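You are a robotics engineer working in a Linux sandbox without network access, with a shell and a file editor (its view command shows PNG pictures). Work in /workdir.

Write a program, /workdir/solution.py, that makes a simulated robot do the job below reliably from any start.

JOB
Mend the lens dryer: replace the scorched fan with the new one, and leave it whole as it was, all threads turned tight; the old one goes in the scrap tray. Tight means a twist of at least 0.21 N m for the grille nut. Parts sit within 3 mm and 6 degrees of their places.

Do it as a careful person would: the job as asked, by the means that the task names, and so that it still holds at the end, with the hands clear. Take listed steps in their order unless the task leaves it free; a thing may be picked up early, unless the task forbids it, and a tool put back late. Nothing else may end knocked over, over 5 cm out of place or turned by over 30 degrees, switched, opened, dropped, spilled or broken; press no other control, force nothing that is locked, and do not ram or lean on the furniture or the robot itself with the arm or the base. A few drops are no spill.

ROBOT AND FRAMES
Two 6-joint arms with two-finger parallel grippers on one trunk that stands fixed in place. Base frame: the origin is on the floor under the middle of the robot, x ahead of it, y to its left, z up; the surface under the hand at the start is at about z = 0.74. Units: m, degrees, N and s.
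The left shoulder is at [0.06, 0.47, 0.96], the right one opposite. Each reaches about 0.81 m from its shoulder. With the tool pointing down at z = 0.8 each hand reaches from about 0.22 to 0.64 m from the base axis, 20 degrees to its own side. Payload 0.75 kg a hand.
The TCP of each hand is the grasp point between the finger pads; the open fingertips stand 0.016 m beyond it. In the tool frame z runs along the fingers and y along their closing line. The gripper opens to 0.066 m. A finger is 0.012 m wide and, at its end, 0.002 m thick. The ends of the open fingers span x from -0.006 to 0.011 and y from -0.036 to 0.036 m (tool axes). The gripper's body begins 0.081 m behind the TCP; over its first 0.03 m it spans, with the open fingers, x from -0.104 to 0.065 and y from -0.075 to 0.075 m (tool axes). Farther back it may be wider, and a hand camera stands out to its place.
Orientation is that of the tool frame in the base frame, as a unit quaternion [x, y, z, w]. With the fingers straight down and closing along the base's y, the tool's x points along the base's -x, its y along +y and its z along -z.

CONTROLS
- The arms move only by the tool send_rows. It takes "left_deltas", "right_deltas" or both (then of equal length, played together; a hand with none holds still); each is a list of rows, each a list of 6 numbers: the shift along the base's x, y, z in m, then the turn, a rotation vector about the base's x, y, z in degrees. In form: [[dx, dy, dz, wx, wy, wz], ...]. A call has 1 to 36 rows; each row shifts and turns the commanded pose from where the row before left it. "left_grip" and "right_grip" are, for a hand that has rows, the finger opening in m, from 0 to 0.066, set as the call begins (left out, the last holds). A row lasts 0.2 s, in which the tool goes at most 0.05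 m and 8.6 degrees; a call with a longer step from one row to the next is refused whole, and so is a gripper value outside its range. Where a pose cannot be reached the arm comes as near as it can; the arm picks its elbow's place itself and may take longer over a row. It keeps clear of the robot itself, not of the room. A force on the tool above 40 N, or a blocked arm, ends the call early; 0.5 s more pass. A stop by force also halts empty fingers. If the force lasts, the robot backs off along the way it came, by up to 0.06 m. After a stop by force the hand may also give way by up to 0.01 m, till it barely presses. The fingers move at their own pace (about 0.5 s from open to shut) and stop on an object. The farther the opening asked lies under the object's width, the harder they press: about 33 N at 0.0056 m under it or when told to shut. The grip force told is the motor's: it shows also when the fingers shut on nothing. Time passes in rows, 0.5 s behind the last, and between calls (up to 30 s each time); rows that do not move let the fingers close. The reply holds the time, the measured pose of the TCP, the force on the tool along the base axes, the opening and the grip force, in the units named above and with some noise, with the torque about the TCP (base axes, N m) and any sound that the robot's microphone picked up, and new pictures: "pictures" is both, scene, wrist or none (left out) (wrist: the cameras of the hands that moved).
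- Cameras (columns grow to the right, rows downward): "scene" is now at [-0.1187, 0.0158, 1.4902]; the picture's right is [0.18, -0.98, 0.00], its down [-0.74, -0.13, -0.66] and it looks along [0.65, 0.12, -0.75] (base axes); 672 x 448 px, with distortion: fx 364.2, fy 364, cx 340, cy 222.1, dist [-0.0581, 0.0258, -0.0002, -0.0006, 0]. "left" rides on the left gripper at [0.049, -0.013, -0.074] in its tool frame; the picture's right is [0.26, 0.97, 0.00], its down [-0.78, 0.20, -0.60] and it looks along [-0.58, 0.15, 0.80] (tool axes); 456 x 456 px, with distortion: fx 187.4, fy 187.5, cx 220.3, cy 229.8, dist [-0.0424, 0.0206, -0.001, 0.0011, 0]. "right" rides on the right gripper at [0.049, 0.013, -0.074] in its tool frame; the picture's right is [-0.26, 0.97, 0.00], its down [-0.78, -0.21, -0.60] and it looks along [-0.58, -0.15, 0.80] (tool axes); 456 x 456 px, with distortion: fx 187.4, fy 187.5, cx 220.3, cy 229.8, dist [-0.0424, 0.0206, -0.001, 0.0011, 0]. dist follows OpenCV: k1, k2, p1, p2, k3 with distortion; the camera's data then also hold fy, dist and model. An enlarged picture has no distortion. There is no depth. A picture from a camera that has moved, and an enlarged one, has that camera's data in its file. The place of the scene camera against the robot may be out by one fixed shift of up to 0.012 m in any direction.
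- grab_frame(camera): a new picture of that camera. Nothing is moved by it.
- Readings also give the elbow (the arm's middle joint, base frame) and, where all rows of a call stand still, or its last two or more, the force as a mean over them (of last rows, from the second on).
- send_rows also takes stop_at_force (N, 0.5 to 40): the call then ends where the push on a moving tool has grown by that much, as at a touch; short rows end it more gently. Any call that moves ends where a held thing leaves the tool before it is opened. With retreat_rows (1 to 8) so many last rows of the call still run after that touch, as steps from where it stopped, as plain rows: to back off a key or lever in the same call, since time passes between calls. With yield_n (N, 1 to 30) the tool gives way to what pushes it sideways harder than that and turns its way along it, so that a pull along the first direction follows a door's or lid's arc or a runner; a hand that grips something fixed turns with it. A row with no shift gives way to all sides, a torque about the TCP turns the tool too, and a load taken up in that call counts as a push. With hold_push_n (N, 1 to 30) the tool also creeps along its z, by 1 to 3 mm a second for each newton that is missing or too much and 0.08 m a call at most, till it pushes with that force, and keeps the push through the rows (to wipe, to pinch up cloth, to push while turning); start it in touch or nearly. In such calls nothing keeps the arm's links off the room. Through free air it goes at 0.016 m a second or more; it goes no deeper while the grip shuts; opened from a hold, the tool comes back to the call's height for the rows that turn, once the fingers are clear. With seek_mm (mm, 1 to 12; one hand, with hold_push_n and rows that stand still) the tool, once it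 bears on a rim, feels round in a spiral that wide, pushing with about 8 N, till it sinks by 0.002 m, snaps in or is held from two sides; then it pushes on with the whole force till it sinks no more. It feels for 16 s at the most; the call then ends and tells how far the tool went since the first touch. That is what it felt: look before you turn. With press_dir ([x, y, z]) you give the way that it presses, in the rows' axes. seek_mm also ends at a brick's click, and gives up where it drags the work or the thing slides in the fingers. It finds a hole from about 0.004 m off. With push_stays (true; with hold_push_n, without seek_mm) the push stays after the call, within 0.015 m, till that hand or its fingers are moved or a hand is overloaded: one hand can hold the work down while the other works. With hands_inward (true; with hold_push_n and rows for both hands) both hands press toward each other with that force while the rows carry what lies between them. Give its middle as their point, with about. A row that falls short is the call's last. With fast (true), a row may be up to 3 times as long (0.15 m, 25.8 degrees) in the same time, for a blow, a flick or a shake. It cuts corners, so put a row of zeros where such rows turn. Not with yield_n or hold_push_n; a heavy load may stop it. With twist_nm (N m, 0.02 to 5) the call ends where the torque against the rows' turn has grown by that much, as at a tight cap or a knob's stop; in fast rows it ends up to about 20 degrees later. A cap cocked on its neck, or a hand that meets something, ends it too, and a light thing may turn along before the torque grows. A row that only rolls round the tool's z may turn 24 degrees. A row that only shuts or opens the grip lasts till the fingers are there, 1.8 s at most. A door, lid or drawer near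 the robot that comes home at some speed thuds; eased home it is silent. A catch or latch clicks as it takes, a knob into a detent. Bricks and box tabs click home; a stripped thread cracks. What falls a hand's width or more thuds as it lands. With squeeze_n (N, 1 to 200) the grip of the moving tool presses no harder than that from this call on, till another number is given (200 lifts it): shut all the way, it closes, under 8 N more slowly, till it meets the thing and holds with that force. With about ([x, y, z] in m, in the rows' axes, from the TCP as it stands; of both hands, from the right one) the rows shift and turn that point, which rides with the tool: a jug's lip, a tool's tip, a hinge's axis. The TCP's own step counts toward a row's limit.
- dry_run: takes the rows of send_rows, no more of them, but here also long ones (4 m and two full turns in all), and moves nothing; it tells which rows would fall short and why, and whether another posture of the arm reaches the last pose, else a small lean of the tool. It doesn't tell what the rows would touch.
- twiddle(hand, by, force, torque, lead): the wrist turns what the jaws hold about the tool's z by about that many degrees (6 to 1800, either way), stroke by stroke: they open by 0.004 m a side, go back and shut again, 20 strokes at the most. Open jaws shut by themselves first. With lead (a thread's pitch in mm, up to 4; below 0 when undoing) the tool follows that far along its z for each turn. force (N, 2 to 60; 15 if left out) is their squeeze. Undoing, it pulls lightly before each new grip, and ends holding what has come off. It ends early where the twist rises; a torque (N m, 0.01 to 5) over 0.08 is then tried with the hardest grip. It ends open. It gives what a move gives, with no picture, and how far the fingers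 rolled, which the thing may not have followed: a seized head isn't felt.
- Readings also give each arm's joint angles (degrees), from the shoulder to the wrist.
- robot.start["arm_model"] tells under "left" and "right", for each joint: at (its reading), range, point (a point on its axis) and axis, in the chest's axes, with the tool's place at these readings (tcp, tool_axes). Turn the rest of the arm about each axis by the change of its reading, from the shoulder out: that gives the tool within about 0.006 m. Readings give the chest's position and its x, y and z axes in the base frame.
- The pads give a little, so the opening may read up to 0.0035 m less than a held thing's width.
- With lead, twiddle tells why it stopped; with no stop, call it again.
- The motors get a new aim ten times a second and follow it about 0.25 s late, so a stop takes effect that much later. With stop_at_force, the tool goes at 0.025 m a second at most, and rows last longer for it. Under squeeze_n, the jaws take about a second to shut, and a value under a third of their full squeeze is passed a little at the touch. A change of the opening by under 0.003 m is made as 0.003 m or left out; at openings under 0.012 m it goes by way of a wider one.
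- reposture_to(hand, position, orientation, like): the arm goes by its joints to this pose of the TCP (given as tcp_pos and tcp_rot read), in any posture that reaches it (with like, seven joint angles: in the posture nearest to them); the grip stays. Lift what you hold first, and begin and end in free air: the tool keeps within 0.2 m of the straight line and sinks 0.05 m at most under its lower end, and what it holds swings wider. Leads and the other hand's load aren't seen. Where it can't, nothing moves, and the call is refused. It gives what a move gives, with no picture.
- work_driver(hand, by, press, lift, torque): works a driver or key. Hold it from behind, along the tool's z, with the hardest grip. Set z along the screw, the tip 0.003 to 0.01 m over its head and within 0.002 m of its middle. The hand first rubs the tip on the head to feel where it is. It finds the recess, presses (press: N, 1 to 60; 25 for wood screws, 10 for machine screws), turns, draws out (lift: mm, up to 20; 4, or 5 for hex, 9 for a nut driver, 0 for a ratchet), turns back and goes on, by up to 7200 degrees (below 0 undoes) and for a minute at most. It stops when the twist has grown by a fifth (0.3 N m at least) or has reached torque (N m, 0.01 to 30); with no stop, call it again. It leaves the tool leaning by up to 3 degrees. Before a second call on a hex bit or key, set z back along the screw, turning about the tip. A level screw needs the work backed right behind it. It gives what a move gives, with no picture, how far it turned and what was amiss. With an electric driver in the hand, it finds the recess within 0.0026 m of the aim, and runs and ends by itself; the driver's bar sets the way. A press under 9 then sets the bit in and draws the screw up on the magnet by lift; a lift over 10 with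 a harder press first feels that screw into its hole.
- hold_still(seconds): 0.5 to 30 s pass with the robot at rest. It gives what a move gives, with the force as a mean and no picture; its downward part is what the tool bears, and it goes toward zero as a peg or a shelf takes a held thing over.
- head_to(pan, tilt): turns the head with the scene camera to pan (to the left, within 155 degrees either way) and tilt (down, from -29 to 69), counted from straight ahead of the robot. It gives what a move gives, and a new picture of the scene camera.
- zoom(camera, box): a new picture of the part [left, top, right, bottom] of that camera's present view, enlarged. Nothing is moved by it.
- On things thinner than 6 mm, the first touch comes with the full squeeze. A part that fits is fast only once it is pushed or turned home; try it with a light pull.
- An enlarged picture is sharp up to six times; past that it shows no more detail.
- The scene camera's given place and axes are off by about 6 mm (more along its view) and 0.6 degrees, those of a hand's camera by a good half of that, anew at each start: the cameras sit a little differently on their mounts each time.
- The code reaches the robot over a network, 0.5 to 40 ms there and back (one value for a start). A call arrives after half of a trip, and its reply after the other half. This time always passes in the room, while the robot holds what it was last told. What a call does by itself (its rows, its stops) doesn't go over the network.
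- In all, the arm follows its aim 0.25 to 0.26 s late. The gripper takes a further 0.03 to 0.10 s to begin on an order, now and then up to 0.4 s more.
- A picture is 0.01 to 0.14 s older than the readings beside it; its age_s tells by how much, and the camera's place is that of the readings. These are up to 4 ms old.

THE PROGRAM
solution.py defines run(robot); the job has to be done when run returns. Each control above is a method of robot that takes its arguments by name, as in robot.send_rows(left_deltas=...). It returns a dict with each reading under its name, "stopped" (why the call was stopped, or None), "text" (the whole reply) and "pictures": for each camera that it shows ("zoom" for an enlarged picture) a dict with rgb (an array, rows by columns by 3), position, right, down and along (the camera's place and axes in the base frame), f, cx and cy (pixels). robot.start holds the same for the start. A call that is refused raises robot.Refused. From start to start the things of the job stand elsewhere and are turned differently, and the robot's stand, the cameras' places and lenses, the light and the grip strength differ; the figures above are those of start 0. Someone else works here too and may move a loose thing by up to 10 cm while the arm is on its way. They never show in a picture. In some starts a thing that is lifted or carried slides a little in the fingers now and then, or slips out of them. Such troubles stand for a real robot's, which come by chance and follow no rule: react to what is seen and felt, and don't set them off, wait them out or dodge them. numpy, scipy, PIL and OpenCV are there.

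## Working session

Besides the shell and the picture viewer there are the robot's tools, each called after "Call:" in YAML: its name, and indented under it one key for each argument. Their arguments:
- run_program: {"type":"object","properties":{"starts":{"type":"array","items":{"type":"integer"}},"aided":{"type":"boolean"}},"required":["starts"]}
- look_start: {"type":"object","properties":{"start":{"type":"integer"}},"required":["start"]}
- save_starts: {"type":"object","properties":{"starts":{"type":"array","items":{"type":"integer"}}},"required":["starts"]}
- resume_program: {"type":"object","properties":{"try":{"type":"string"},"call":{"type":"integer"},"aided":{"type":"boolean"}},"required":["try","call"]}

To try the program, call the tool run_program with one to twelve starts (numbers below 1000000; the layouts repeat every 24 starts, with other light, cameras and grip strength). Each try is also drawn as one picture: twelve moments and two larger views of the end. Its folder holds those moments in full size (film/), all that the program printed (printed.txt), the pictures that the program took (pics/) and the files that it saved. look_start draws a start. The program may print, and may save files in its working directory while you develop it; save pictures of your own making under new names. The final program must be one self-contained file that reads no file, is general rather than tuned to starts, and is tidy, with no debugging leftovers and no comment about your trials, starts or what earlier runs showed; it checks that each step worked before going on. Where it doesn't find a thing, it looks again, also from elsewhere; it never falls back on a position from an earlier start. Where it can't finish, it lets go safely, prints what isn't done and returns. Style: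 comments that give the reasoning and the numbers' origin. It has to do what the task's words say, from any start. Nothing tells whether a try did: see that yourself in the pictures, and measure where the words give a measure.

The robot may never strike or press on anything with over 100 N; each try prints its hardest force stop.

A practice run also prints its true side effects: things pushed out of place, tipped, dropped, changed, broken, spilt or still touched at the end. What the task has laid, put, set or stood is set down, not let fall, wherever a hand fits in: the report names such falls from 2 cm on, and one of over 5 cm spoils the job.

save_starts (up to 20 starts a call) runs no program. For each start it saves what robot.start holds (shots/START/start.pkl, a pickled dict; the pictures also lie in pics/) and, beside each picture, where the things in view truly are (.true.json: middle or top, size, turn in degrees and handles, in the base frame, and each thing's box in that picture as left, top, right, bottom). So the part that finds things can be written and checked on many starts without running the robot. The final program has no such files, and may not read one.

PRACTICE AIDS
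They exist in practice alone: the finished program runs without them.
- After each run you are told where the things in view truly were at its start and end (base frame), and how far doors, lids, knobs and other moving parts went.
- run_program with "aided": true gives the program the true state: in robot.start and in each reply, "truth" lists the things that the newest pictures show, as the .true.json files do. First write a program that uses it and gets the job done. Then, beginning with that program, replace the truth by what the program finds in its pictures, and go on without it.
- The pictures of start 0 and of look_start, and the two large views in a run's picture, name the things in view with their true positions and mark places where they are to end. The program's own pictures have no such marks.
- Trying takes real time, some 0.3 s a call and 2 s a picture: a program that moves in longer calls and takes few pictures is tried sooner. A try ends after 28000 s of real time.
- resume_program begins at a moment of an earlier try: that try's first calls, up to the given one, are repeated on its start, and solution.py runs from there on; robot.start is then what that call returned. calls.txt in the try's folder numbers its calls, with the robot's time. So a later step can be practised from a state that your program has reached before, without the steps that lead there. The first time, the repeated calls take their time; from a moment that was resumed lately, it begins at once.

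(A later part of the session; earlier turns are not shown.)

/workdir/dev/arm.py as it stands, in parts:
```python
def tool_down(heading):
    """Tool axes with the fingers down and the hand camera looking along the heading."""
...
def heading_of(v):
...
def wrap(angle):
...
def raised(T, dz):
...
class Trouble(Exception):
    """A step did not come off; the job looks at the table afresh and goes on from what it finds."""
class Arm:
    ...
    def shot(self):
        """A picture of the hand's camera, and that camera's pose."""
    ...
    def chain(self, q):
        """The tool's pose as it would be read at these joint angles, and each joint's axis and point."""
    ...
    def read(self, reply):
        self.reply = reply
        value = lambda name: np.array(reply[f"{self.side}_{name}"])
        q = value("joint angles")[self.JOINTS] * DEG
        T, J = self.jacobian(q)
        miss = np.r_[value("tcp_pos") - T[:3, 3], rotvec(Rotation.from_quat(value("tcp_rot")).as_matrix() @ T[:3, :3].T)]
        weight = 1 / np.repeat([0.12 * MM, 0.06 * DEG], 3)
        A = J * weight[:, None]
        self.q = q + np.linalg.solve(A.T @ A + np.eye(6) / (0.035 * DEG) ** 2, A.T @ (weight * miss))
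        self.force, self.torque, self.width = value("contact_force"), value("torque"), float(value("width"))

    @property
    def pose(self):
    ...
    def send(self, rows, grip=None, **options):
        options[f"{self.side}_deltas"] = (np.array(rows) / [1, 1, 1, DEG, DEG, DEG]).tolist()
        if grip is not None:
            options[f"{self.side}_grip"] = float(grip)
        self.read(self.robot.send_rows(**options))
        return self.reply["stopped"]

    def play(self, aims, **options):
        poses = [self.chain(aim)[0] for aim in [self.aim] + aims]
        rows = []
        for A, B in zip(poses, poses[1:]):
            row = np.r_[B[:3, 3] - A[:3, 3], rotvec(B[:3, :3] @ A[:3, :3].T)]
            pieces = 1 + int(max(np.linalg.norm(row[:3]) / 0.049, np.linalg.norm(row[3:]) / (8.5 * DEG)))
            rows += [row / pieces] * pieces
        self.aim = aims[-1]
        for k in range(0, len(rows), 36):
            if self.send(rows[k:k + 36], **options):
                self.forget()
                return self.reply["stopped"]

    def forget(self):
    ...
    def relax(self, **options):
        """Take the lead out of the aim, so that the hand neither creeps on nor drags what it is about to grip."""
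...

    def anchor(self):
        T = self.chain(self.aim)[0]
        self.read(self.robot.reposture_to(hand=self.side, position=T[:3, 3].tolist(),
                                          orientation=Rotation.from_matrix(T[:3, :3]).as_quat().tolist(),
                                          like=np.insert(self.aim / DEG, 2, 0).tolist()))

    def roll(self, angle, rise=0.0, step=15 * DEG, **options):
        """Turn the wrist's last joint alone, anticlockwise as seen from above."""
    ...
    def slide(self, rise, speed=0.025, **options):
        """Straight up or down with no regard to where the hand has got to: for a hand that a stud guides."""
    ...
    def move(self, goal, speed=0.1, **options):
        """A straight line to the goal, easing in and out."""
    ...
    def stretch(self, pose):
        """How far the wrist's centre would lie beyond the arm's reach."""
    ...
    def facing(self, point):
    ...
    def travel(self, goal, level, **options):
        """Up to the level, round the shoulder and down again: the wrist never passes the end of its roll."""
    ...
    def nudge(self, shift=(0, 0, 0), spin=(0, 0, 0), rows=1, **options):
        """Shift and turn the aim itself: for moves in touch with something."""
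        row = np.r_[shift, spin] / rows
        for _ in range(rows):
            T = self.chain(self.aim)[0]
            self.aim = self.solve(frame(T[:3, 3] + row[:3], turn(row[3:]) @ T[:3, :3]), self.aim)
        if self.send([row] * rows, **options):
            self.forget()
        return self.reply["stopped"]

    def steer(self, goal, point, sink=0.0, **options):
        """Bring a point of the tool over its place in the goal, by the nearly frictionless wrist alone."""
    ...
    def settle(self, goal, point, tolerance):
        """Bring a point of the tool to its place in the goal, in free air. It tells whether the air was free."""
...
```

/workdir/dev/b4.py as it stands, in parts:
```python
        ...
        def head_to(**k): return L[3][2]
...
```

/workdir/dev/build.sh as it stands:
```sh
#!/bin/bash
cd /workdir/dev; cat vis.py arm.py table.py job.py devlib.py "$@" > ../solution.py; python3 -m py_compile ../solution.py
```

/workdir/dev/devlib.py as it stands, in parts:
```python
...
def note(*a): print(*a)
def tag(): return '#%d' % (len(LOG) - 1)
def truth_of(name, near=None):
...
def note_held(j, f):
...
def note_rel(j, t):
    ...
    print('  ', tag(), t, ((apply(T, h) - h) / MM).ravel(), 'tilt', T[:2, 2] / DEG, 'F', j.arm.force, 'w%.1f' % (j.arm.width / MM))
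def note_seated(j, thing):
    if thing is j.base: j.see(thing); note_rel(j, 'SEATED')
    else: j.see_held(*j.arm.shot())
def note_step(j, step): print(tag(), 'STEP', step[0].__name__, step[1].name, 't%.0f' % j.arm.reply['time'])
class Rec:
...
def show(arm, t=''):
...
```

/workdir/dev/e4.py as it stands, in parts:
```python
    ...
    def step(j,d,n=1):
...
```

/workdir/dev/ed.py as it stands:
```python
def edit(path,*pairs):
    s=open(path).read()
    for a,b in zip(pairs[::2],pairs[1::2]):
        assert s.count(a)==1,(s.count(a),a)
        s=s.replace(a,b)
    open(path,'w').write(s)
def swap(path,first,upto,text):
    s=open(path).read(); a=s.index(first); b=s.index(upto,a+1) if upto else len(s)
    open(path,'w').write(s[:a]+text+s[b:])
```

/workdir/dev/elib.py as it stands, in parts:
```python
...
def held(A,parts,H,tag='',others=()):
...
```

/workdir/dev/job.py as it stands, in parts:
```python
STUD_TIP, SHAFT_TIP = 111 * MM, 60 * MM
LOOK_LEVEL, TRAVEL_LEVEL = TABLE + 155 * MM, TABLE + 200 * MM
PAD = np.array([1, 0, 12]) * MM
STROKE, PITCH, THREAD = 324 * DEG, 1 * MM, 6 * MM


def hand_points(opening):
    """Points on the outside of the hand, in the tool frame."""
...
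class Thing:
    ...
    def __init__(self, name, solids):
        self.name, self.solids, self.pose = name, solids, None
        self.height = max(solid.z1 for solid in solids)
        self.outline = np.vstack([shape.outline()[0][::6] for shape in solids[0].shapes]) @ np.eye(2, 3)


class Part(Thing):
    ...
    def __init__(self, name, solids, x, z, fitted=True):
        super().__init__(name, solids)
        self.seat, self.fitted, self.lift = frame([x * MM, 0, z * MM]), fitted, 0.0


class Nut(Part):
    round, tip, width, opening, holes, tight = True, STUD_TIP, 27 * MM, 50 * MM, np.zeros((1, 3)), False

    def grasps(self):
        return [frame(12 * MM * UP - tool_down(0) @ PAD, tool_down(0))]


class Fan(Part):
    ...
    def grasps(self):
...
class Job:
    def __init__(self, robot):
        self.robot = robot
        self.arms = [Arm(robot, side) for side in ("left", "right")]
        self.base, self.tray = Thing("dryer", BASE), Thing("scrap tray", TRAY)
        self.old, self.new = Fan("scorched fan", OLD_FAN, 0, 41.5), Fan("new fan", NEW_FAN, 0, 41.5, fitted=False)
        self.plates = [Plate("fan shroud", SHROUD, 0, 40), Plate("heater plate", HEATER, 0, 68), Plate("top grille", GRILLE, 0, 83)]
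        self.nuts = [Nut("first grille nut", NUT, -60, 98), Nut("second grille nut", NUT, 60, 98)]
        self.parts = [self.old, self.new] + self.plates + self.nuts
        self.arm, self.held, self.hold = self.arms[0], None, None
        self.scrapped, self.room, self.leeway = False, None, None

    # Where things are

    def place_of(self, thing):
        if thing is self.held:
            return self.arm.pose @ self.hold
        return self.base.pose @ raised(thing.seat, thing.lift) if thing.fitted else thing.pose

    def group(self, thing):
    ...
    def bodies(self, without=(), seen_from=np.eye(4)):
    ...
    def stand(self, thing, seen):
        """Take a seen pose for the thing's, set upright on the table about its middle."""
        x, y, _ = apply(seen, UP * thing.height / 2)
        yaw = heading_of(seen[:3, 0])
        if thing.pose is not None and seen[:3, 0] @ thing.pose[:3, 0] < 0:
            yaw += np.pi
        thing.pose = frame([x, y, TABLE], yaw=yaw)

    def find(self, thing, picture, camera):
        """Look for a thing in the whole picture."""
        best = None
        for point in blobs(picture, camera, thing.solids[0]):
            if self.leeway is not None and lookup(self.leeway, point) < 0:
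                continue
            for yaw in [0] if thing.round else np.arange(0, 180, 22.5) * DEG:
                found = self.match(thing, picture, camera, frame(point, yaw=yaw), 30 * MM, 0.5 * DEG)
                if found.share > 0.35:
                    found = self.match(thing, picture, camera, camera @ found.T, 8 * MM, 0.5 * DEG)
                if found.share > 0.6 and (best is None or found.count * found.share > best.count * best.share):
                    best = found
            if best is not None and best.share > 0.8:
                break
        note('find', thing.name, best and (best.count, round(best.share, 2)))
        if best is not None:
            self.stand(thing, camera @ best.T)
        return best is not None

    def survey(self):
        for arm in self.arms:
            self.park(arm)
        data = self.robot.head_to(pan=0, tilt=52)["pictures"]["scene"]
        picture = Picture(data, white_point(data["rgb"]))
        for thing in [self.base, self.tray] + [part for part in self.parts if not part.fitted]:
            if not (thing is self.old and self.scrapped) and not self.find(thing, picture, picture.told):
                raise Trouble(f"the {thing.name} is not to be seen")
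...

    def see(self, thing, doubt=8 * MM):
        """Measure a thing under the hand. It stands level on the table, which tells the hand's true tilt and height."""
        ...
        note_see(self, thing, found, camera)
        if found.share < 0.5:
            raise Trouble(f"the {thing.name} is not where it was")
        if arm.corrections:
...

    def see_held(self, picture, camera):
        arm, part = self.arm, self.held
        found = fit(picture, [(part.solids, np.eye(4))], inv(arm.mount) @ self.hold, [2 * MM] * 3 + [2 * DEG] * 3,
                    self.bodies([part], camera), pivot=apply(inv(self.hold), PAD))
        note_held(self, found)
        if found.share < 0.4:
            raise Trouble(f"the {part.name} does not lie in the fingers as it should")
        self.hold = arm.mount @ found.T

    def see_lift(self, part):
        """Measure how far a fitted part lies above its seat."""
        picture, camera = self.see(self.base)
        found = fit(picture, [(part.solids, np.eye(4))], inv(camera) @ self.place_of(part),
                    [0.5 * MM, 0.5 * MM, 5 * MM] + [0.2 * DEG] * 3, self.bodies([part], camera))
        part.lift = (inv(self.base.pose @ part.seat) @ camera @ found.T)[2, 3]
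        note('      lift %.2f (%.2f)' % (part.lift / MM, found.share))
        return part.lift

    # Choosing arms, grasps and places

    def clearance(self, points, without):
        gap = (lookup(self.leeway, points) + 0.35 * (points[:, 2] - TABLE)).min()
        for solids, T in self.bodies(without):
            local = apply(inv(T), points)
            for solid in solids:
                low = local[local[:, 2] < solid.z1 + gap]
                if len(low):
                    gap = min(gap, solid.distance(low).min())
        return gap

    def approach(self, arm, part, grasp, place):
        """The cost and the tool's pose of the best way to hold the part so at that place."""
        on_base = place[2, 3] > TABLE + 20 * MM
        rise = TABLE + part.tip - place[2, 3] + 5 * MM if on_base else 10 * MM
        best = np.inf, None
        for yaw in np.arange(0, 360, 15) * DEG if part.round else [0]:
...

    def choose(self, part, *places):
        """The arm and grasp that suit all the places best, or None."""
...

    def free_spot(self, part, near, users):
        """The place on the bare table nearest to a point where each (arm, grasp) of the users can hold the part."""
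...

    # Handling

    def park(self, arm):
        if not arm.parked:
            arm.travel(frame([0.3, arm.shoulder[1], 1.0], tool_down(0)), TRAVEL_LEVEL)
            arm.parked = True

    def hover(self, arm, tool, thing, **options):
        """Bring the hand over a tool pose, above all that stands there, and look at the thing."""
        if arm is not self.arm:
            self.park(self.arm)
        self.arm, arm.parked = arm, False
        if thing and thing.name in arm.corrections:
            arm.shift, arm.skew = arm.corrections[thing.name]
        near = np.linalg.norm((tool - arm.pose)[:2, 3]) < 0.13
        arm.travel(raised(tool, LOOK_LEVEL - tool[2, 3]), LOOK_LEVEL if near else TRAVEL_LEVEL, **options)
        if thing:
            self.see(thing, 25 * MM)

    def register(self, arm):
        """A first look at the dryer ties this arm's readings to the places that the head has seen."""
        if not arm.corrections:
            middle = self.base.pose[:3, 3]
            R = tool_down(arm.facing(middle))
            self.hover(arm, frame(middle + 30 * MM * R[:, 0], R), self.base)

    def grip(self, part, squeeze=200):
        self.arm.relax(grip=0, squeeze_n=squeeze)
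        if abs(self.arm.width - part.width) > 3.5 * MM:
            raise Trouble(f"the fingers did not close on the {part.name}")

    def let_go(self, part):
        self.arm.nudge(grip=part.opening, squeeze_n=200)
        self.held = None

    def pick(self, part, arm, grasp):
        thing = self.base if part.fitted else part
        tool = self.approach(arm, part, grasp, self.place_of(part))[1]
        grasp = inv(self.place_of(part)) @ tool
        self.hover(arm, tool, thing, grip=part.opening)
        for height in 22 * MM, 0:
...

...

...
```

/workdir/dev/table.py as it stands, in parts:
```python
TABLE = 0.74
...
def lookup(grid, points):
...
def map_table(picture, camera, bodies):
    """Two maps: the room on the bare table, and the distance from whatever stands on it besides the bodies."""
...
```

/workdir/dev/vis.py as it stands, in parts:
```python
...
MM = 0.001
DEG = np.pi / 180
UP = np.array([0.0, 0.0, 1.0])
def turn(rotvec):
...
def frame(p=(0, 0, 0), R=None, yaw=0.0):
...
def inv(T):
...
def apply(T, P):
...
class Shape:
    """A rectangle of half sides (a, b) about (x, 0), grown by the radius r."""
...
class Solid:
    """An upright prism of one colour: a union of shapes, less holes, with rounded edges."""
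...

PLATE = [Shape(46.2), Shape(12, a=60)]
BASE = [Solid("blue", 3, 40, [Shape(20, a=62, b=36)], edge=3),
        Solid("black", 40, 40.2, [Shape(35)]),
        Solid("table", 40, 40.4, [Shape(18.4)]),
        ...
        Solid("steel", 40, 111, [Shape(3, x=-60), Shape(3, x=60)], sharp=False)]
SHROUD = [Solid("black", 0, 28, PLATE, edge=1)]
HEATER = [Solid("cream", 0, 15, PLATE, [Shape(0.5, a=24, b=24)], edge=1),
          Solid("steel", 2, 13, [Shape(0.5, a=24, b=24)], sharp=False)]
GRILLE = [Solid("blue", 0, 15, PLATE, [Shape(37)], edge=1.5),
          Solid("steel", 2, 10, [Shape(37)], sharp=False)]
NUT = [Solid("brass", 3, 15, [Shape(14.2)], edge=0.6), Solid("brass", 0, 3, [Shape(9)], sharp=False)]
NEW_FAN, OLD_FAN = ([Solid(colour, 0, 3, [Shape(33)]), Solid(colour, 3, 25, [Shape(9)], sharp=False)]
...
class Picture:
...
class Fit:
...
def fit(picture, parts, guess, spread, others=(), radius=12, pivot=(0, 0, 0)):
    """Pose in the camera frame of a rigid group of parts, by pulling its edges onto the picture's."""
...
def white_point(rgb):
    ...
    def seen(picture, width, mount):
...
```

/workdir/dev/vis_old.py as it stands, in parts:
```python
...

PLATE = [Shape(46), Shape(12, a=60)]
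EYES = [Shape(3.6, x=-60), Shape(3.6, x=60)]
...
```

```bash
cd /workdir/dev; cp job.py job_old.py; python3 - <<'EOF'
from ed import *
edit('vis.py','Shape(46.2)','Shape(46)','Solid("blue", 3, 40','Solid("blue", 11, 40','[Shape(35)]','[Shape(35.3)]','[Shape(37)], edge=1.5','[Shape(37.3)], edge=1.5','[Shape(37)], sharp','[Shape(37.3)], sharp',
 'Solid("brass", 3, 15, [Shape(14.2)], edge=0.6), Solid("brass", 0, 3,','Solid("brass", 3.5, 15, [Shape(14)], edge=0.6), Solid("brass", 0, 3.5,','PLATE, edge=1)]','PLATE, edge=1.5)]')
edit('arm.py','''        self.read(self.robot.send_rows(**options))
        return self.reply["stopped"]
''','''        self.read(self.robot.send_rows(**options))
        if self.reply["stopped"]:
            self.forget()
            if "twist_nm" not in options:
                raise Trouble(f"the {self.side} arm was stopped: {self.reply['stopped']}")
        return self.reply["stopped"]
''',
'''            if self.send(rows[k:k + 36], **options):
                self.forget()
                return self.reply["stopped"]
''','''            self.send(rows[k:k + 36], **options)
''',
'''        if self.send([row] * rows, **options):
            self.forget()
        return self.reply["stopped"]
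''','''        return self.send([row] * rows, **options)
''',
'''        self.force, self.torque, self.width = value("contact_force"), value("torque"), float(value("width"))
''','''        self.force, self.torque, self.width = value("contact_force"), value("torque"), float(value("width"))
        self.twist = -self.torque @ T[:3, 2]
''',
'''    def anchor(self):
        T = self.chain(self.aim)[0]
''','''    def anchor(self):
        self.aim, self.bias = self.aim - self.bias, np.zeros(6)
        T = self.chain(self.aim)[0]
''')
edit('job.py',
'''        self.name, self.solids, self.pose = name, solids, None
''','''        self.name, self.solids, self.pose, self.yaw = name, solids, None, 0.0
''',
'''        self.seat, self.fitted, self.lift = frame([x * MM, 0, z * MM]), fitted, 0.0
''','''        self.seat, self.fitted, self.lift, self.cant = frame([x * MM, 0, z * MM]), fitted, 0.0, 0.0
''',
'''    round, tip, width, opening, holes, tight = True, STUD_TIP, 27 * MM, 50 * MM, np.zeros((1, 3)), False
''','''    round, tip, width, opening, holes = True, STUD_TIP, 27 * MM, 50 * MM, np.zeros((1, 3))
    snug, twist = False, 0.0
''',
'''STROKE, PITCH, THREAD = 324 * DEG, 1 * MM, 6 * MM
''','''STROKE, PITCH, THREAD = 324 * DEG, 1 * MM, 6 * MM
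TIGHT, TIGHTEN_TO = 0.27, 0.33
SEATED = 2.5 * MM
''',
'''        self.scrapped, self.room, self.leeway = False, None, None
''','''        self.scrapped, self.room, self.leeway = False, None, None
        self.drawn, self.inspected = 0.0, False
''',
'''        return self.base.pose @ raised(thing.seat, thing.lift) if thing.fitted else thing.pose
''','''        if thing.fitted:
            return self.base.pose @ thing.seat @ frame(UP * thing.lift, turn([0, thing.cant, 0]))
        return thing.pose

    def goal_of(self, part):
        return raised(self.tray.pose, 4 * MM) if part is self.old else self.base.pose @ part.seat
''',
'''        if thing.pose is not None and seen[:3, 0] @ thing.pose[:3, 0] < 0:
            yaw += np.pi
        thing.pose = frame([x, y, TABLE], yaw=yaw)
''','''        thing.yaw += wrap(2 * (yaw - thing.yaw)) / 2
        thing.pose = frame([x, y, TABLE], yaw=thing.yaw)
''',
'''            if self.leeway is not None and lookup(self.leeway, point) < 0:
                continue
''','''            if self.leeway is not None and lookup(self.leeway, point) < 0:
                continue
            if any(twin.solids is thing.solids and twin.pose is not None and np.linalg.norm(twin.pose[:3, 3] - point) < 20 * MM
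                   for twin in self.nuts):
                continue
''')
swap('job.py','    def survey(self):','    def see(self','''    def views(self):
        """Pictures of the table from ever more places: from the head first, then from the hands above it."""
        for arm in self.arms:
            self.park(arm)
        for pan, tilt in (0, 52), (30, 60), (-30, 60):
            data = self.robot.head_to(pan=pan, tilt=tilt)["pictures"]["scene"]
            picture = Picture(data, white_point(data["rgb"]))
            yield picture, picture.told
        for arm in self.arms:
            self.take_turn(arm)
            for y in 0.3, 0.05:
                point = np.array([0.42, y * np.sign(arm.shoulder[1]), 1.0])
                arm.travel(frame(point, tool_down(arm.facing(point))), TRAVEL_LEVEL)
                yield arm.shot()

    def survey(self):
        missing = [self.base, self.tray] + [part for part in self.parts if not part.fitted and part is not self.held]
        if self.scrapped:
            missing = [thing for thing in missing if thing not in (self.old, self.tray)]
        for thing in missing:
            thing.pose = None
        for picture, camera in self.views():
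            missing = [thing for thing in missing if not self.find(thing, picture, camera)]
            if self.room is None:
                self.room, self.leeway = map_table(picture, camera, self.bodies())
            if not missing:
                return
        raise Trouble(f"the {missing[0].name} is nowhere to be seen")

''')
swap('job.py','    def see_held(self','    # Choosing arms','''    def see_held(self, picture, camera):
        arm, part, fits = self.arm, self.held, []
        for slip, swing, radius in (2 * MM, 2 * DEG, 12), (6 * MM, 10 * DEG, 30):
            fits.append(fit(picture, [(part.solids, np.eye(4))], inv(arm.mount) @ self.hold, [slip] * 3 + [swing] * 3,
                            self.bodies([part], camera), radius, apply(inv(self.hold), PAD)))
            if fits[-1].share > 0.7:
                break
        found = fits[-1] if fits[-1].share > fits[0].share + 0.15 else fits[0]
        note_held(self, found)
        if found.share < 0.4:
            raise Trouble(f"the {part.name} does not lie in the fingers as it should")
        self.hold = arm.mount @ found.T

    def see_lift(self, part):
        """Measure how a fitted part lies on its studs or shaft, and tell whether that is home on its seat."""
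        part.lift = max(part.lift, 1 * MM)
        picture, camera = self.see(self.base)
        seat, best = self.base.pose @ part.seat, None
        cant = 3 * DEG if part in self.plates else 0.2 * DEG
        for lift in [part.lift, *np.arange(6 * MM, part.tip - part.seat[2, 3] + 6 * MM, 8 * MM)]:
            found = fit(picture, [(part.solids, np.eye(4))], inv(camera) @ raised(seat, lift),
                        [0.5 * MM, 0.5 * MM, 5 * MM, 0.2 * DEG, cant, 0.2 * DEG], self.bodies([part], camera))
            if best is None or found.share > best.share + 0.1:
                best = found
            if best.share > 0.8:
                break
        offset = inv(seat) @ camera @ best.T
        note('      lift %.2f cant %.1f (%.2f)' % (offset[2, 3] / MM, offset[0, 2] / DEG, best.share), offset[:2, 3] / MM)
        if best.share < 0.5 or np.linalg.norm(offset[:2, 3]) > 3 * MM:
            raise Trouble(f"the {part.name} is not seen on the dryer")
        seated = apply(offset, part.holes)[:, 2].max() < SEATED
        part.lift, part.cant = (0.0, 0.0) if seated else (offset[2, 3], offset[0, 2])
        return seated

''')
edit('job.py','        if found.share < 0.5:\n            raise Trouble(f"the {thing.name} is not where','        if found.share < 0.6:\n            raise Trouble(f"the {thing.name} is not where',
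'''    def choose(self, part, *places):''','''    def tool_for(self, arm, part, grasp, place):
        tool = self.approach(arm, part, grasp, place)[1]
        if tool is None:
            raise Trouble(f"the {arm.side} hand cannot hold the {part.name} at {place[:2, 3].round(2)}")
        return tool

    def choose(self, part, *places):''')
swap('job.py','    # Handling',None,'''    # Handling

    def park(self, arm):
        if not arm.parked:
            arm.travel(frame([0.3, arm.shoulder[1], 1.0], tool_down(0)), TRAVEL_LEVEL)
            arm.parked = True

    def take_turn(self, arm):
        """Only one arm at a time is over the table."""
        if arm is not self.arm:
            self.park(self.arm)
        self.arm, arm.parked = arm, False

    def hover(self, arm, tool, thing, **options):
        """Bring the hand over a tool pose, above all that stands there, and look at the thing."""
        self.take_turn(arm)
        if thing and thing.name in arm.corrections:
            arm.shift, arm.skew = arm.corrections[thing.name]
        near = np.linalg.norm((tool - arm.pose)[:2, 3]) < 0.13
        arm.travel(raised(tool, LOOK_LEVEL - tool[2, 3]), LOOK_LEVEL if near else TRAVEL_LEVEL, **options)
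        if thing:
            self.see(thing, 25 * MM)

    def register(self, arm):
        """A first look at the dryer ties this arm's readings to the places that the head has seen."""
        if not arm.corrections:
            middle = self.base.pose[:3, 3]
            R = tool_down(arm.facing(middle))
            self.hover(arm, frame(middle + 30 * MM * R[:, 0], R), self.base)

    def grip(self, part, tool):
        arm = self.arm
        if not arm.settle(tool, PAD, 1.2 * MM):
            raise Trouble(f"the fingers met something on their way to the {part.name}")
        arm.relax()
        arm.nudge(grip=0)
        if not self.holds(part):
            raise Trouble(f"the fingers did not close on the {part.name}")

    def holds(self, part):
        return abs(self.arm.width - part.width) < 3.5 * MM

    def take(self, part):
        self.hold, self.held = inv(self.arm.pose) @ self.place_of(part), part
        show(self.arm, 'gripped')
        if part.fitted:
            self.draw_off(part)
        part.fitted, part.pose, part.cant = False, None, 0.0

    def let_go(self, part):
        self.arm.nudge(grip=part.opening)
        self.held = None

    def come_down(self, part, thing, goal):
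        """Lower the open fingers round the part; the goal is worked out anew after each look."""
        arm = self.arm
        for height in 22 * MM, 0:
            if np.linalg.norm((goal() - arm.pose)[:2, 3]) > 8 * MM:
                arm.move(raised(goal(), arm.pose[2, 3] - goal()[2, 3]))
            arm.move(raised(goal(), height), 0.1 if height else 0.03)
            if height:
                self.see(thing)

    def pick(self, part, choice=None):
        choice = choice or self.choose(part, self.place_of(part))
        if choice is None:
            raise Trouble(f"no hand gets at the {part.name}")
        (arm, grasp), thing = choice, self.base if part.fitted else part
        tool = self.tool_for(arm, part, grasp, self.place_of(part))
        grasp = inv(self.place_of(part)) @ tool
        self.hover(arm, tool, thing, grip=part.opening)
        self.come_down(part, thing, lambda: self.place_of(part) @ grasp)
        self.grip(part, self.place_of(part) @ grasp)
        self.take(part)

    def draw_off(self, part):
        """Lift the held part off its studs or shaft, and see that the dryer has not come up with it."""
        arm = self.arm
        clear = lambda: apply(self.place_of(part), part.holes)[:, 2].max() - TABLE - part.tip
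        for _ in range(12):
            if clear() > 3 * MM or arm.force[2] < -16:
                break
            arm.slide(min(5 * MM - clear(), 12 * MM))
            show(arm, 'draw')
        self.see(self.base)
        note_rel(self, 'drawn')
        if clear() < -1 * MM:
            raise Trouble(f"the {part.name} does not come off")

    def touch_down(self, travel):
        """Sink till something bears the held part: the force rises, or the hand falls behind its aim."""
        arm = self.arm
        start, free = arm.pose[2, 3], min(arm.force[2], 4)
        for sunk in np.arange(3 * MM, travel, 3 * MM):
            arm.slide(-3 * MM)
            show(arm, 'sink')
            if arm.force[2] > max(free + 4, 7) or arm.pose[2, 3] > start - sunk + 5 * MM:
                return
        raise Trouble(f"nothing bears the {self.held.name}")

    def lay(self, part, place, thing=None):
        """Set the held part down at a place on the table, or in a thing that stands there."""
        arm = self.arm
        tool = self.tool_for(arm, part, inv(self.hold), place)
        place = tool @ self.hold
        offset = inv(thing.pose) @ place if thing else None
        self.hover(arm, tool, thing)
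        if thing:
            place = thing.pose @ offset
        else:
            self.see_held(*arm.shot())
        tool = place @ inv(self.hold)
        arm.move(raised(tool, 20 * MM))
        arm.move(raised(tool, 9 * MM), 0.03)
        self.touch_down(35 * MM)
        self.stand(part, self.place_of(part))
        self.let_go(part)
        arm.move(raised(arm.pose, 45 * MM))

    def thread(self, part, lift):
        """Lower the held part over its studs or shaft till it lies about lift above its seat."""
        arm = self.arm
        tool = self.tool_for(arm, part, inv(self.hold), self.goal_of(part))
        seat = frame(part.seat[:3, 3], yaw=heading_of((inv(self.base.pose) @ tool @ self.hold)[:3, 0]))
        entry = part.tip - seat[2, 3]
        goal = lambda height: self.base.pose @ frame([x, y, height]) @ seat @ inv(self.hold)
        height = lambda: self.place_of(part)[2, 3] - TABLE - seat[2, 3]
        self.hover(arm, tool, self.base)
        for x, y in np.array([[0, 0], [0, 0], [1, 0], [-1, 0], [0, 1], [0, -1]]) * 1.5 * MM:
            arm.move(goal(entry + 12 * MM), 0.06)
            self.see(self.base)
            arm.move(goal(entry + 4 * MM), 0.02)
            self.see(self.base)
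            point = apply(self.hold, part.holes.mean(0))
            arm.settle(goal(entry + 3 * MM), point, 0.9 * MM)
            note_rel(self, 'aligned')
            for _ in range(6):
                if height() < entry - 1 * MM:
                    break
                arm.steer(goal(height()), point, 1.5 * MM)
                note_rel(self, 'sink')
            arm.slide(-6 * MM)
            self.see_held(*arm.shot())
            note_rel(self, 'entered')
            if apply(self.place_of(part), part.holes)[:, 2].max() < TABLE + part.tip - 3.5 * MM:
                break
            arm.slide(entry + 4 * MM - height())
        else:
            raise Trouble(f"the {part.name} does not go on")
        part.fitted = True
        for _ in range(8):
            if height() < lift + 5 * MM or arm.force[2] > 9:
                break
            arm.slide(-min(height() - lift - 2 * MM, 12 * MM))
            note_rel(self, 'down')
        if arm.force[2] < 7:
            self.touch_down(20 * MM)
        note_rel(self, 'borne')
        part.lift = height()

    # Nuts

    def stroke_start(self, arm, nut, roll):
        """The tool's pose round a fitted nut, with the wrist rolled so far from its middle."""
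        place = apply(self.base.pose @ nut.seat, UP * nut.lift)
        return frame(place, yaw=arm.facing(place) + roll) @ nut.grasps()[0]

    def shortfall(self, nut, shift=0.0):
        """By how much the better arm fails to reach over the nut's stud, were the dryer shifted lengthwise."""
        tool = self.base.pose @ frame([shift + nut.seat[0, 3], 0, nut.tip + 5 * MM]) @ nut.grasps()[0]
        return min(arm.stretch(tool) for arm in self.arms)

    def reach_round(self, nut, roll):
        choice = self.choose(nut, self.place_of(nut))
        if choice is None:
            raise Trouble(f"no hand gets at the {nut.name}")
        arm = choice[0]
        self.hover(arm, self.stroke_start(arm, nut, roll), self.base, grip=nut.opening)
        self.see_lift(nut)
        self.come_down(nut, self.base, lambda: self.stroke_start(arm, nut, roll))
        return arm

    def unscrew(self, nut):
        arm, rise = self.reach_round(nut, -STROKE / 2), PITCH * STROKE / (2 * np.pi)
        nut.snug, nut.twist, undone = False, 0.0, max(nut.lift - 2 * MM, 0)
        for _ in range(14):
            self.see(self.base)
            self.grip(nut, self.stroke_start(arm, nut, -STROKE / 2))
            if undone > THREAD:
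                arm.roll(STROKE / 2)
                return self.take(nut)
            arm.roll(STROKE, rise)
            show(arm, 'turned')
            if self.holds(nut):
                undone, nut.lift = undone + rise, min(nut.lift + rise, THREAD)
            self.let_go(nut)
            arm.roll(-STROKE, step=20 * DEG)
        raise Trouble(f"the {nut.name} does not come undone")

    def screw_down(self, nut):
        arm, rise = self.reach_round(nut, STROKE / 2), PITCH * STROKE / (2 * np.pi)
        for _ in range(10):
            self.see(self.base)
            self.grip(nut, self.stroke_start(arm, nut, STROKE / 2))
            stopped = arm.roll(-STROKE, -rise, twist_nm=0.12)
            show(arm, 'turned')
            self.let_go(nut)
            if stopped:
                arm.move(raised(arm.pose, LOOK_LEVEL - arm.pose[2, 3]))
                arm.anchor()
                nut.snug = self.see_lift(nut)
                break
            nut.lift = max(nut.lift - rise, rise)
            arm.roll(STROKE, step=20 * DEG)
        if not nut.snug:
            raise Trouble(f"the {nut.name} does not run down to the grille")

    def tighten(self, nut):
        arm, idle, twists = self.reach_round(nut, 80 * DEG), [], []
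        for _ in range(4):
            arm.roll(-5 * DEG)
            idle.append(arm.twist)
        self.see(self.base)
        self.grip(nut, self.stroke_start(arm, nut, 60 * DEG))
        for _ in range(50):
            arm.roll(-2.5 * DEG)
            twists.append(arm.twist - np.mean(idle))
            nut.twist = max(nut.twist, sum(twists[-2:]) / 2)
            if nut.twist > TIGHTEN_TO or not self.holds(nut) or sum(twist > 0.2 for twist in twists) > 7:
                break
        note('   twists', np.round(idle, 2).tolist(), np.round(twists, 2).tolist(), truth_of(nut.name, arm.pose[:3, 3]), truth_of('dryer'))
        self.let_go(nut)
        if nut.twist < TIGHT:
            raise Trouble(f"the {nut.name} takes a twist of only {nut.twist:.2f} N m")

    def draw_dryer(self, shift):
        """Slide the dryer lengthwise by its nearer nut; that way it neither tips nor twists the nut."""
        nut = min((nut for nut in self.nuts if nut.fitted), key=self.shortfall)
        arm = self.reach_round(nut, 0)
        self.grip(nut, self.stroke_start(arm, nut, 0))
        before = self.base.pose
        way = frame(before[:3, 0] * shift)
        arm.move(way @ arm.pose, 0.02)
        show(arm, 'drawn')
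        self.let_go(nut)
        self.base.pose, self.drawn = way @ before, self.drawn + shift
        self.hover(arm, arm.pose, self.base)

    def bring_in_reach(self, nut):
        for shift in sorted(np.arange(-90, 91, 5) * MM, key=abs):
            if abs(shift) > 12 * MM and self.shortfall(nut, shift) < -12 * MM and any(other.fitted for other in self.nuts):
                return self.draw_dryer(shift)
        raise Trouble(f"the {nut.name}'s stud is out of reach")

    def put_back(self, _):
        self.draw_dryer(-self.drawn)

    # The steps of the job

    def put_down(self, part):
        users = [(self.arm, inv(self.hold)), self.choose(part, self.goal_of(part))]
        if self.approach(self.arm, part, inv(self.hold), self.goal_of(part))[1] is not None or users[1] is None:
            users.pop()
        part.yaw = heading_of(self.place_of(part)[:3, 0])
        self.lay(part, self.free_spot(part, self.base.pose[:3, 3], users))
        self.see(part)

    def bring(self, part):
        """Take a part to its goal. If no one hand reaches both places, it is only picked up, to be handed on by the table."""
        choice = self.choose(part, self.place_of(part), self.goal_of(part))
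        self.pick(part, choice)
        if choice and part is self.old:
            self.lay(part, self.goal_of(part), self.tray)
            self.scrapped = True
        elif choice:
            self.thread(part, THREAD if part in self.nuts else 0)
            self.let_go(part)
            self.arm.slide(20 * MM, 0.05)
            self.hover(self.arm, self.arm.pose, None)
            self.see_lift(part)

    def next_step(self):
        if self.held:
            return self.put_down, self.held
        near, far = sorted(self.nuts, key=self.shortfall)
        if self.old.fitted:
            for part in [far, near] + self.plates[::-1]:
                if part.fitted and part in self.nuts:
                    return self.unscrew if self.shortfall(part) < 0 else self.bring_in_reach, part
                if part.fitted:
                    return self.pick, part
        if not self.scrapped:
            return self.bring, self.old
        for part in [self.new] + self.plates:
            if not part.fitted or part.lift:
                return self.pick if part.fitted else self.bring, part
        for nut in sorted([near, far], key=lambda nut: not nut.fitted):
            if not nut.snug:
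                if self.shortfall(nut) > 0:
                    return self.bring_in_reach, nut
                return self.bring if not nut.fitted else self.screw_down if nut.lift < THREAD + 4 * MM else self.pick, nut
        if far.twist < TIGHT:
            return self.tighten if self.shortfall(far) < 0 else self.bring_in_reach, far
        if abs(self.drawn) > 20 * MM:
            return self.put_back, self.base
        if near.twist < TIGHT:
            return self.tighten, near

    def back_off(self):
        """Get the working hand free after a trouble: it keeps a loose part, and leaves one that is on the dryer."""
        arm, part = self.arm, self.held
        arm.nudge()
        if part and arm.width < part.width / 2:
            self.held = None
        elif part and part.fitted:
            self.touch_down(part.tip)
            part.lift, self.held = max((inv(self.base.pose @ part.seat) @ self.place_of(part))[2, 3], 1 * MM), None
        if not self.held:
            arm.nudge(grip=min(max(arm.width, 16 * MM) + 20 * MM, 50 * MM))
        arm.move(raised(arm.pose, max(TRAVEL_LEVEL - arm.pose[2, 3], 0)))
        arm.anchor()

    def work(self):
        self.survey()
        for arm in self.arms:
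            self.register(arm)
        while step := self.next_step():
            note_step(self, step)
            step[0](step[1])

    def run(self):
        for attempt in range(8):
            try:
                if attempt:
                    self.back_off()
                self.work()
                break
            except (Trouble, self.robot.Refused) as trouble:
                note(tag(), 'TROUBLE')
                print(f"Looking afresh, since {trouble}.")
        for arm in self.arms:
            self.park(arm)
        note(tag(), 'END t%.0f' % self.arm.reply['time'], self.next_step() is None)
''')
edit('devlib.py',"def note_seated(j, thing):\n    if thing is j.base: j.see(thing); note_rel(j, 'SEATED')\n    else: j.see_held(*j.arm.shot())\n","")
EOF
./build.sh; cat > s.sh <<'EOF'
#!/bin/bash
# s.sh RUN : one line of steps, and the troubles of each try
for d in /workdir/runs/$1*; do echo "== $(basename $d) $(grep -c STEP $d/out.txt) steps, $(grep -c entered $d/out.txt) entries; $(grep -E 'END' $d/out.txt)"; grep -E -A1 'TROUBLE' $d/out.txt | grep -v '^--' | paste - - | sed 's/TROUBLE\tLooking afresh, since//' | cut -c1-130; grep -A12 -E 'Traceback|File "' $d/out.txt | tail -4 | cut -c1-200; done
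EOF
chmod +x s.sh
```

```text
(no output)
```

Call:
run_program:
  starts: [26,40,48,51]
  aided: true

```text
start 26: the program ran to its end; ended at 566 s after 414 calls; force stops 0; side effects: none; picture: runs/029_start26/film.png
truly, at the start (base frame, m): dryer base middle [0.339, 0.016, 0.795], turned -118.0 degrees; new fan middle [0.37, -0.16, 0.752], turned 104.0 degrees; fan shroud middle [0.339, 0.016, 0.794], turned -118.0 degrees; heater plate middle [0.339, 0.016, 0.815], turned -118.0 degrees; top grille middle [0.339, 0.016, 0.83], turned -118.0 degrees; grille nut middle [0.367, 0.07, 0.845], turned -118.0 degrees; grille nut middle [0.311, -0.037, 0.845], turned -118.0 degrees; scrap top [0.497, 0.34, 0.744], turned -90.0 degrees; scrap tray middle [0.497, 0.34, 0.752], turned -90.0 degrees; leaflet middle [0.682, -0.082, 0.873], turned -84.0 degrees
truly, at the end (base frame, m): dryer base middle [0.335, 0.021, 0.795], turned -111.0 degrees; fan shroud middle [0.335, 0.02, 0.794], turned -111.0 degrees; heater plate middle [0.336, 0.021, 0.815], turned -111.0 degrees; top grille middle [0.491, -0.099, 0.747], turned -112.0 degrees; grille nut middle [0.292, 0.166, 0.747], turned 153.0 degrees; grille nut middle [0.282, -0.117, 0.747], turned 52.0 degrees; scorched fan middle [0.498, 0.34, 0.756], turned -43.0 degrees; scrap top [0.497, 0.34, 0.744], turned -90.0 degrees; yellow show sunglasses left temple middle [0.37, -0.671, 0.767], turned to -0.0 degrees (shut 88.0, open 0.0); scrap tray middle [0.497, 0.34, 0.752], turned -90.0 degrees; show sunglasses middle [0.297, -0.74, 0.762], turned -90.0 degrees; season sign middle [0.492, -0.74, 0.767], turned -90.0 degrees; yellow show sunglasses right temple middle [0.373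, -0.809, 0.767], turned to 0.0 degrees (shut 88.0, open 0.0); small mirror middle [0.542, -0.74, 0.784], turned -90.0 degrees; sign holder middle [0.517, -0.74, 0.749], turned -90.0 degrees; teal show sunglasses left temple middle [0.32, -0.846, 0.766], turned to -0.0 degrees (shut 88.0, open 0.0)
truly, parts that move: yellow show sunglasses left temple turns from 88 (shut) to 0 (open) degrees: -0 at the start, -0 to -0 on the way, -0 at the end; yellow show sunglasses right temple turns from 88 (shut) to 0 (open) degrees: 0 at the start, 0 to 0 on the way, 0 at the end; teal show sunglasses left temple turns from 88 (shut) to 0 (open) degrees: -0 at the start, -0 to -0 on the way, -0 at the end

start 40: the program ran to its end; ended at 1402 s after 1245 calls; force stops 0; side effects: none; picture: runs/029_start40/film.png
truly, at the start (base frame, m): dryer base middle [0.392, 0.02, 0.795], turned -31.0 degrees; new fan middle [0.449, -0.188, 0.752], turned -114.0 degrees; fan shroud middle [0.392, 0.02, 0.794], turned -31.0 degrees; heater plate middle [0.392, 0.02, 0.815], turned -31.0 degrees; top grille middle [0.392, 0.02, 0.83], turned -31.0 degrees; grille nut middle [0.341, 0.051, 0.845], turned -31.0 degrees; grille nut middle [0.444, -0.011, 0.845], turned -31.0 degrees; scrap top [0.497, 0.34, 0.744], turned -90.0 degrees; scrap tray middle [0.497, 0.34, 0.752], turned -90.0 degrees; leaflet middle [0.694, -0.146, 0.873], turned -87.0 degrees
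truly, at the end (base frame, m): dryer base middle [0.362, 0.064, 0.795], turned -29.0 degrees; fan shroud middle [0.362, 0.064, 0.794], turned -29.0 degrees; heater plate middle [0.362, 0.064, 0.815], turned -29.0 degrees; top grille middle [0.359, 0.066, 0.859], turned -29.0 degrees; grille nut middle [0.308, -0.059, 0.747], turned 140.0 degrees; grille nut middle [0.437, 0.163, 0.747], turned -47.0 degrees; scorched fan middle [0.497, 0.338, 0.756], turned 9.0 degrees; scrap top [0.497, 0.34, 0.744], turned -90.0 degrees; yellow show sunglasses left temple middle [0.37, -0.671, 0.767], turned to -0.0 degrees (shut 88.0, open 0.0); scrap tray middle [0.497, 0.34, 0.752], turned -90.0 degrees; show sunglasses middle [0.297, -0.74, 0.762], turned -90.0 degrees; season sign middle [0.492, -0.74, 0.767], turned -90.0 degrees; yellow show sunglasses right temple middle [0.373, -0.809, 0.767], turned to 0.0 degrees (shut 88.0, open 0.0); small mirror middle [0.542, -0.74, 0.784], turned -90.0 degrees; sign holder middle [0.517, -0.74, 0.749], turned -90.0 degrees; teal show sunglasses left temple middle [0.32, -0.846, 0.766], turned to -0.0 degrees (shut 88.0, open 0.0)
truly, parts that move: yellow show sunglasses left temple turns from 88 (shut) to 0 (open) degrees: -0 at the start, -0 to -0 on the way, -0 at the end; yellow show sunglasses right temple turns from 88 (shut) to 0 (open) degrees: 0 at the start, 0 to 0 on the way, 0 at the end; teal show sunglasses left temple turns from 88 (shut) to 0 (open) degrees: -0 at the start, -0 to -0 on the way, -0 at the end

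start 48: the program ran to its end; ended at 396 s after 227 calls; force stops 0; side effects: none; picture: runs/029_start48/film.png
truly, at the start (base frame, m): dryer base middle [0.358, -0.028, 0.795], turned -138.0 degrees; new fan middle [0.529, 0.003, 0.752], turned -34.0 degrees; fan shroud middle [0.358, -0.028, 0.794], turned -138.0 degrees; heater plate middle [0.358, -0.028, 0.815], turned -138.0 degrees; top grille middle [0.358, -0.028, 0.83], turned -138.0 degrees; grille nut middle [0.403, 0.012, 0.845], turned -138.0 degrees; grille nut middle [0.313, -0.068, 0.845], turned -138.0 degrees; scrap top [0.547, 0.34, 0.744], turned -90.0 degrees; leaflet middle [0.73, -0.019, 0.873], turned -79.0 degrees
truly, at the end (base frame, m): dryer base middle [0.347, -0.038, 0.795], turned -130.0 degrees; new fan middle [0.529, 0.003, 0.752], turned -34.0 degrees; fan shroud middle [0.347, -0.038, 0.794], turned -130.0 degrees; heater plate middle [0.347, -0.038, 0.815], turned -130.0 degrees; top grille middle [0.347, -0.038, 0.83], turned -130.0 degrees; grille nut middle [0.316, 0.109, 0.747], turned 0.0 degrees; grille nut middle [0.308, -0.084, 0.85], turned 17.0 degrees; scrap top [0.547, 0.34, 0.744], turned -90.0 degrees; yellow show sunglasses left temple middle [0.42, -0.671, 0.767], turned to -0.0 degrees (shut 88.0, open 0.0); show sunglasses middle [0.347, -0.74, 0.762], turned -90.0 degrees; scrap tray middle [0.547, 0.34, 0.752], turned -90.0 degrees; yellow show sunglasses right temple middle [0.423, -0.809, 0.767], turned to 0.0 degrees (shut 88.0, open 0.0); season sign middle [0.542, -0.74, 0.767], turned -90.0 degrees; teal show sunglasses left temple middle [0.37, -0.846, 0.766], turned to -0.0 degrees (shut 88.0, open 0.0); small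 mirror middle [0.592, -0.739, 0.784], turned -90.0 degrees
truly, parts that move: yellow show sunglasses left temple turns from 88 (shut) to 0 (open) degrees: -0 at the start, -0 to -0 on the way, -0 at the end; yellow show sunglasses right temple turns from 88 (shut) to 0 (open) degrees: 0 at the start, 0 to 0 on the way, 0 at the end; teal show sunglasses left temple turns from 88 (shut) to 0 (open) degrees: -0 at the start, -0 to -0 on the way, -0 at the end

start 51: the program ran to its end; ended at 168 s after 75 calls; force stops 0; side effects: none; picture: runs/029_start51/film.png
truly, at the start (base frame, m): dryer base middle [0.422, -0.058, 0.795], turned -60.0 degrees; new fan middle [0.311, -0.232, 0.752], turned 2.0 degrees; fan shroud middle [0.422, -0.058, 0.794], turned -60.0 degrees; heater plate middle [0.422, -0.058, 0.815], turned -60.0 degrees; top grille middle [0.422, -0.058, 0.83], turned -60.0 degrees; grille nut middle [0.392, -0.006, 0.845], turned -60.0 degrees; grille nut middle [0.453, -0.11, 0.845], turned -60.0 degrees; scrap top [0.547, 0.34, 0.744], turned -90.0 degrees
truly, at the end (base frame, m): dryer base middle [0.422, -0.058, 0.795], turned -60.0 degrees; new fan middle [0.311, -0.232, 0.752], turned 2.0 degrees; fan shroud middle [0.422, -0.058, 0.794], turned -60.0 degrees; heater plate middle [0.422, -0.058, 0.815], turned -60.0 degrees; top grille middle [0.422, -0.058, 0.83], turned -60.0 degrees; grille nut middle [0.392, -0.006, 0.845], turned -60.0 degrees; grille nut middle [0.453, -0.11, 0.845], turned -60.0 degrees; scrap top [0.547, 0.34, 0.744], turned -90.0 degrees; yellow show sunglasses left temple middle [0.42, -0.671, 0.767], turned to -0.0 degrees (shut 88.0, open 0.0); show sunglasses middle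 [0.347, -0.74, 0.762], turned -90.0 degrees; scrap tray middle [0.547, 0.34, 0.752], turned -90.0 degrees; season sign middle [0.542, -0.74, 0.767], turned -90.0 degrees; yellow show sunglasses right temple middle [0.423, -0.809, 0.767], turned to 0.0 degrees (shut 88.0, open 0.0); small mirror middle [0.592, -0.74, 0.784], turned -90.0 degrees; teal show sunglasses left temple middle [0.37, -0.846, 0.766], turned to -0.0 degrees (shut 88.0, open 0.0)
truly, parts that move: yellow show sunglasses left temple turns from 88 (shut) to 0 (open) degrees: -0 at the start, -0 to -0 on the way, -0 at the end; yellow show sunglasses right temple turns from 88 (shut) to 0 (open) degrees: 0 at the start, 0 to 0 on the way, 0 at the end; teal show sunglasses left temple turns from 88 (shut) to 0 (open) degrees: -0 at the start, -0 to -0 on the way, -0 at the end
```

```bash
cd /workdir/dev; ./s.sh 029
```

```text
== 029_start26 22 steps, 3 entries; #414 END t565 False
#11  the first grille nut is not seen on the dryer.
#221  the right arm was stopped: stopped in row 3 (right hand): the held thing left the tool; the commanded pose is now the measur
#388  no hand gets at the top grille.
#394  no hand gets at the top grille.
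#399  no hand gets at the top grille.
#404  no hand gets at the top grille.
#409  no hand gets at the top grille.
#414  no hand gets at the top grille.
== 029_start40 70 steps, 19 entries; #1245 END t1400 False
#338  the fan shroud is not where it was.
#428  the heater plate does not come off.
#1219  the left arm was stopped: stopped in row 6 (left hand): the held thing left the tool; the commanded pose is now the measure
#1225  no hand gets at the top grille.
#1230  no hand gets at the top grille.
#1235  no hand gets at the top grille.
#1240  no hand gets at the top grille.
#1245  no hand gets at the top grille.
== 029_start48 10 steps, 0 entries; #227 END t396 False
#100  the first grille nut is not seen on the dryer.
#109  the first grille nut is not seen on the dryer.
#163  the first grille nut does not come off.
#176  the first grille nut is not seen on the dryer.
#185  the first grille nut is not seen on the dryer.
#204  the first grille nut does not come off.
#217  the first grille nut is not seen on the dryer.
#226  the first grille nut is not seen on the dryer.
== 029_start51 8 steps, 0 entries; #75 END t168 False
#11  the first grille nut is not seen on the dryer.
#20  the first grille nut is not seen on the dryer.
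#29  the first grille nut is not seen on the dryer.
#38  the first grille nut is not seen on the dryer.
#47  the first grille nut is not seen on the dryer.
#56  the first grille nut is not seen on the dryer.
#65  the first grille nut is not seen on the dryer.
#74  the first grille nut is not seen on the dryer.
```

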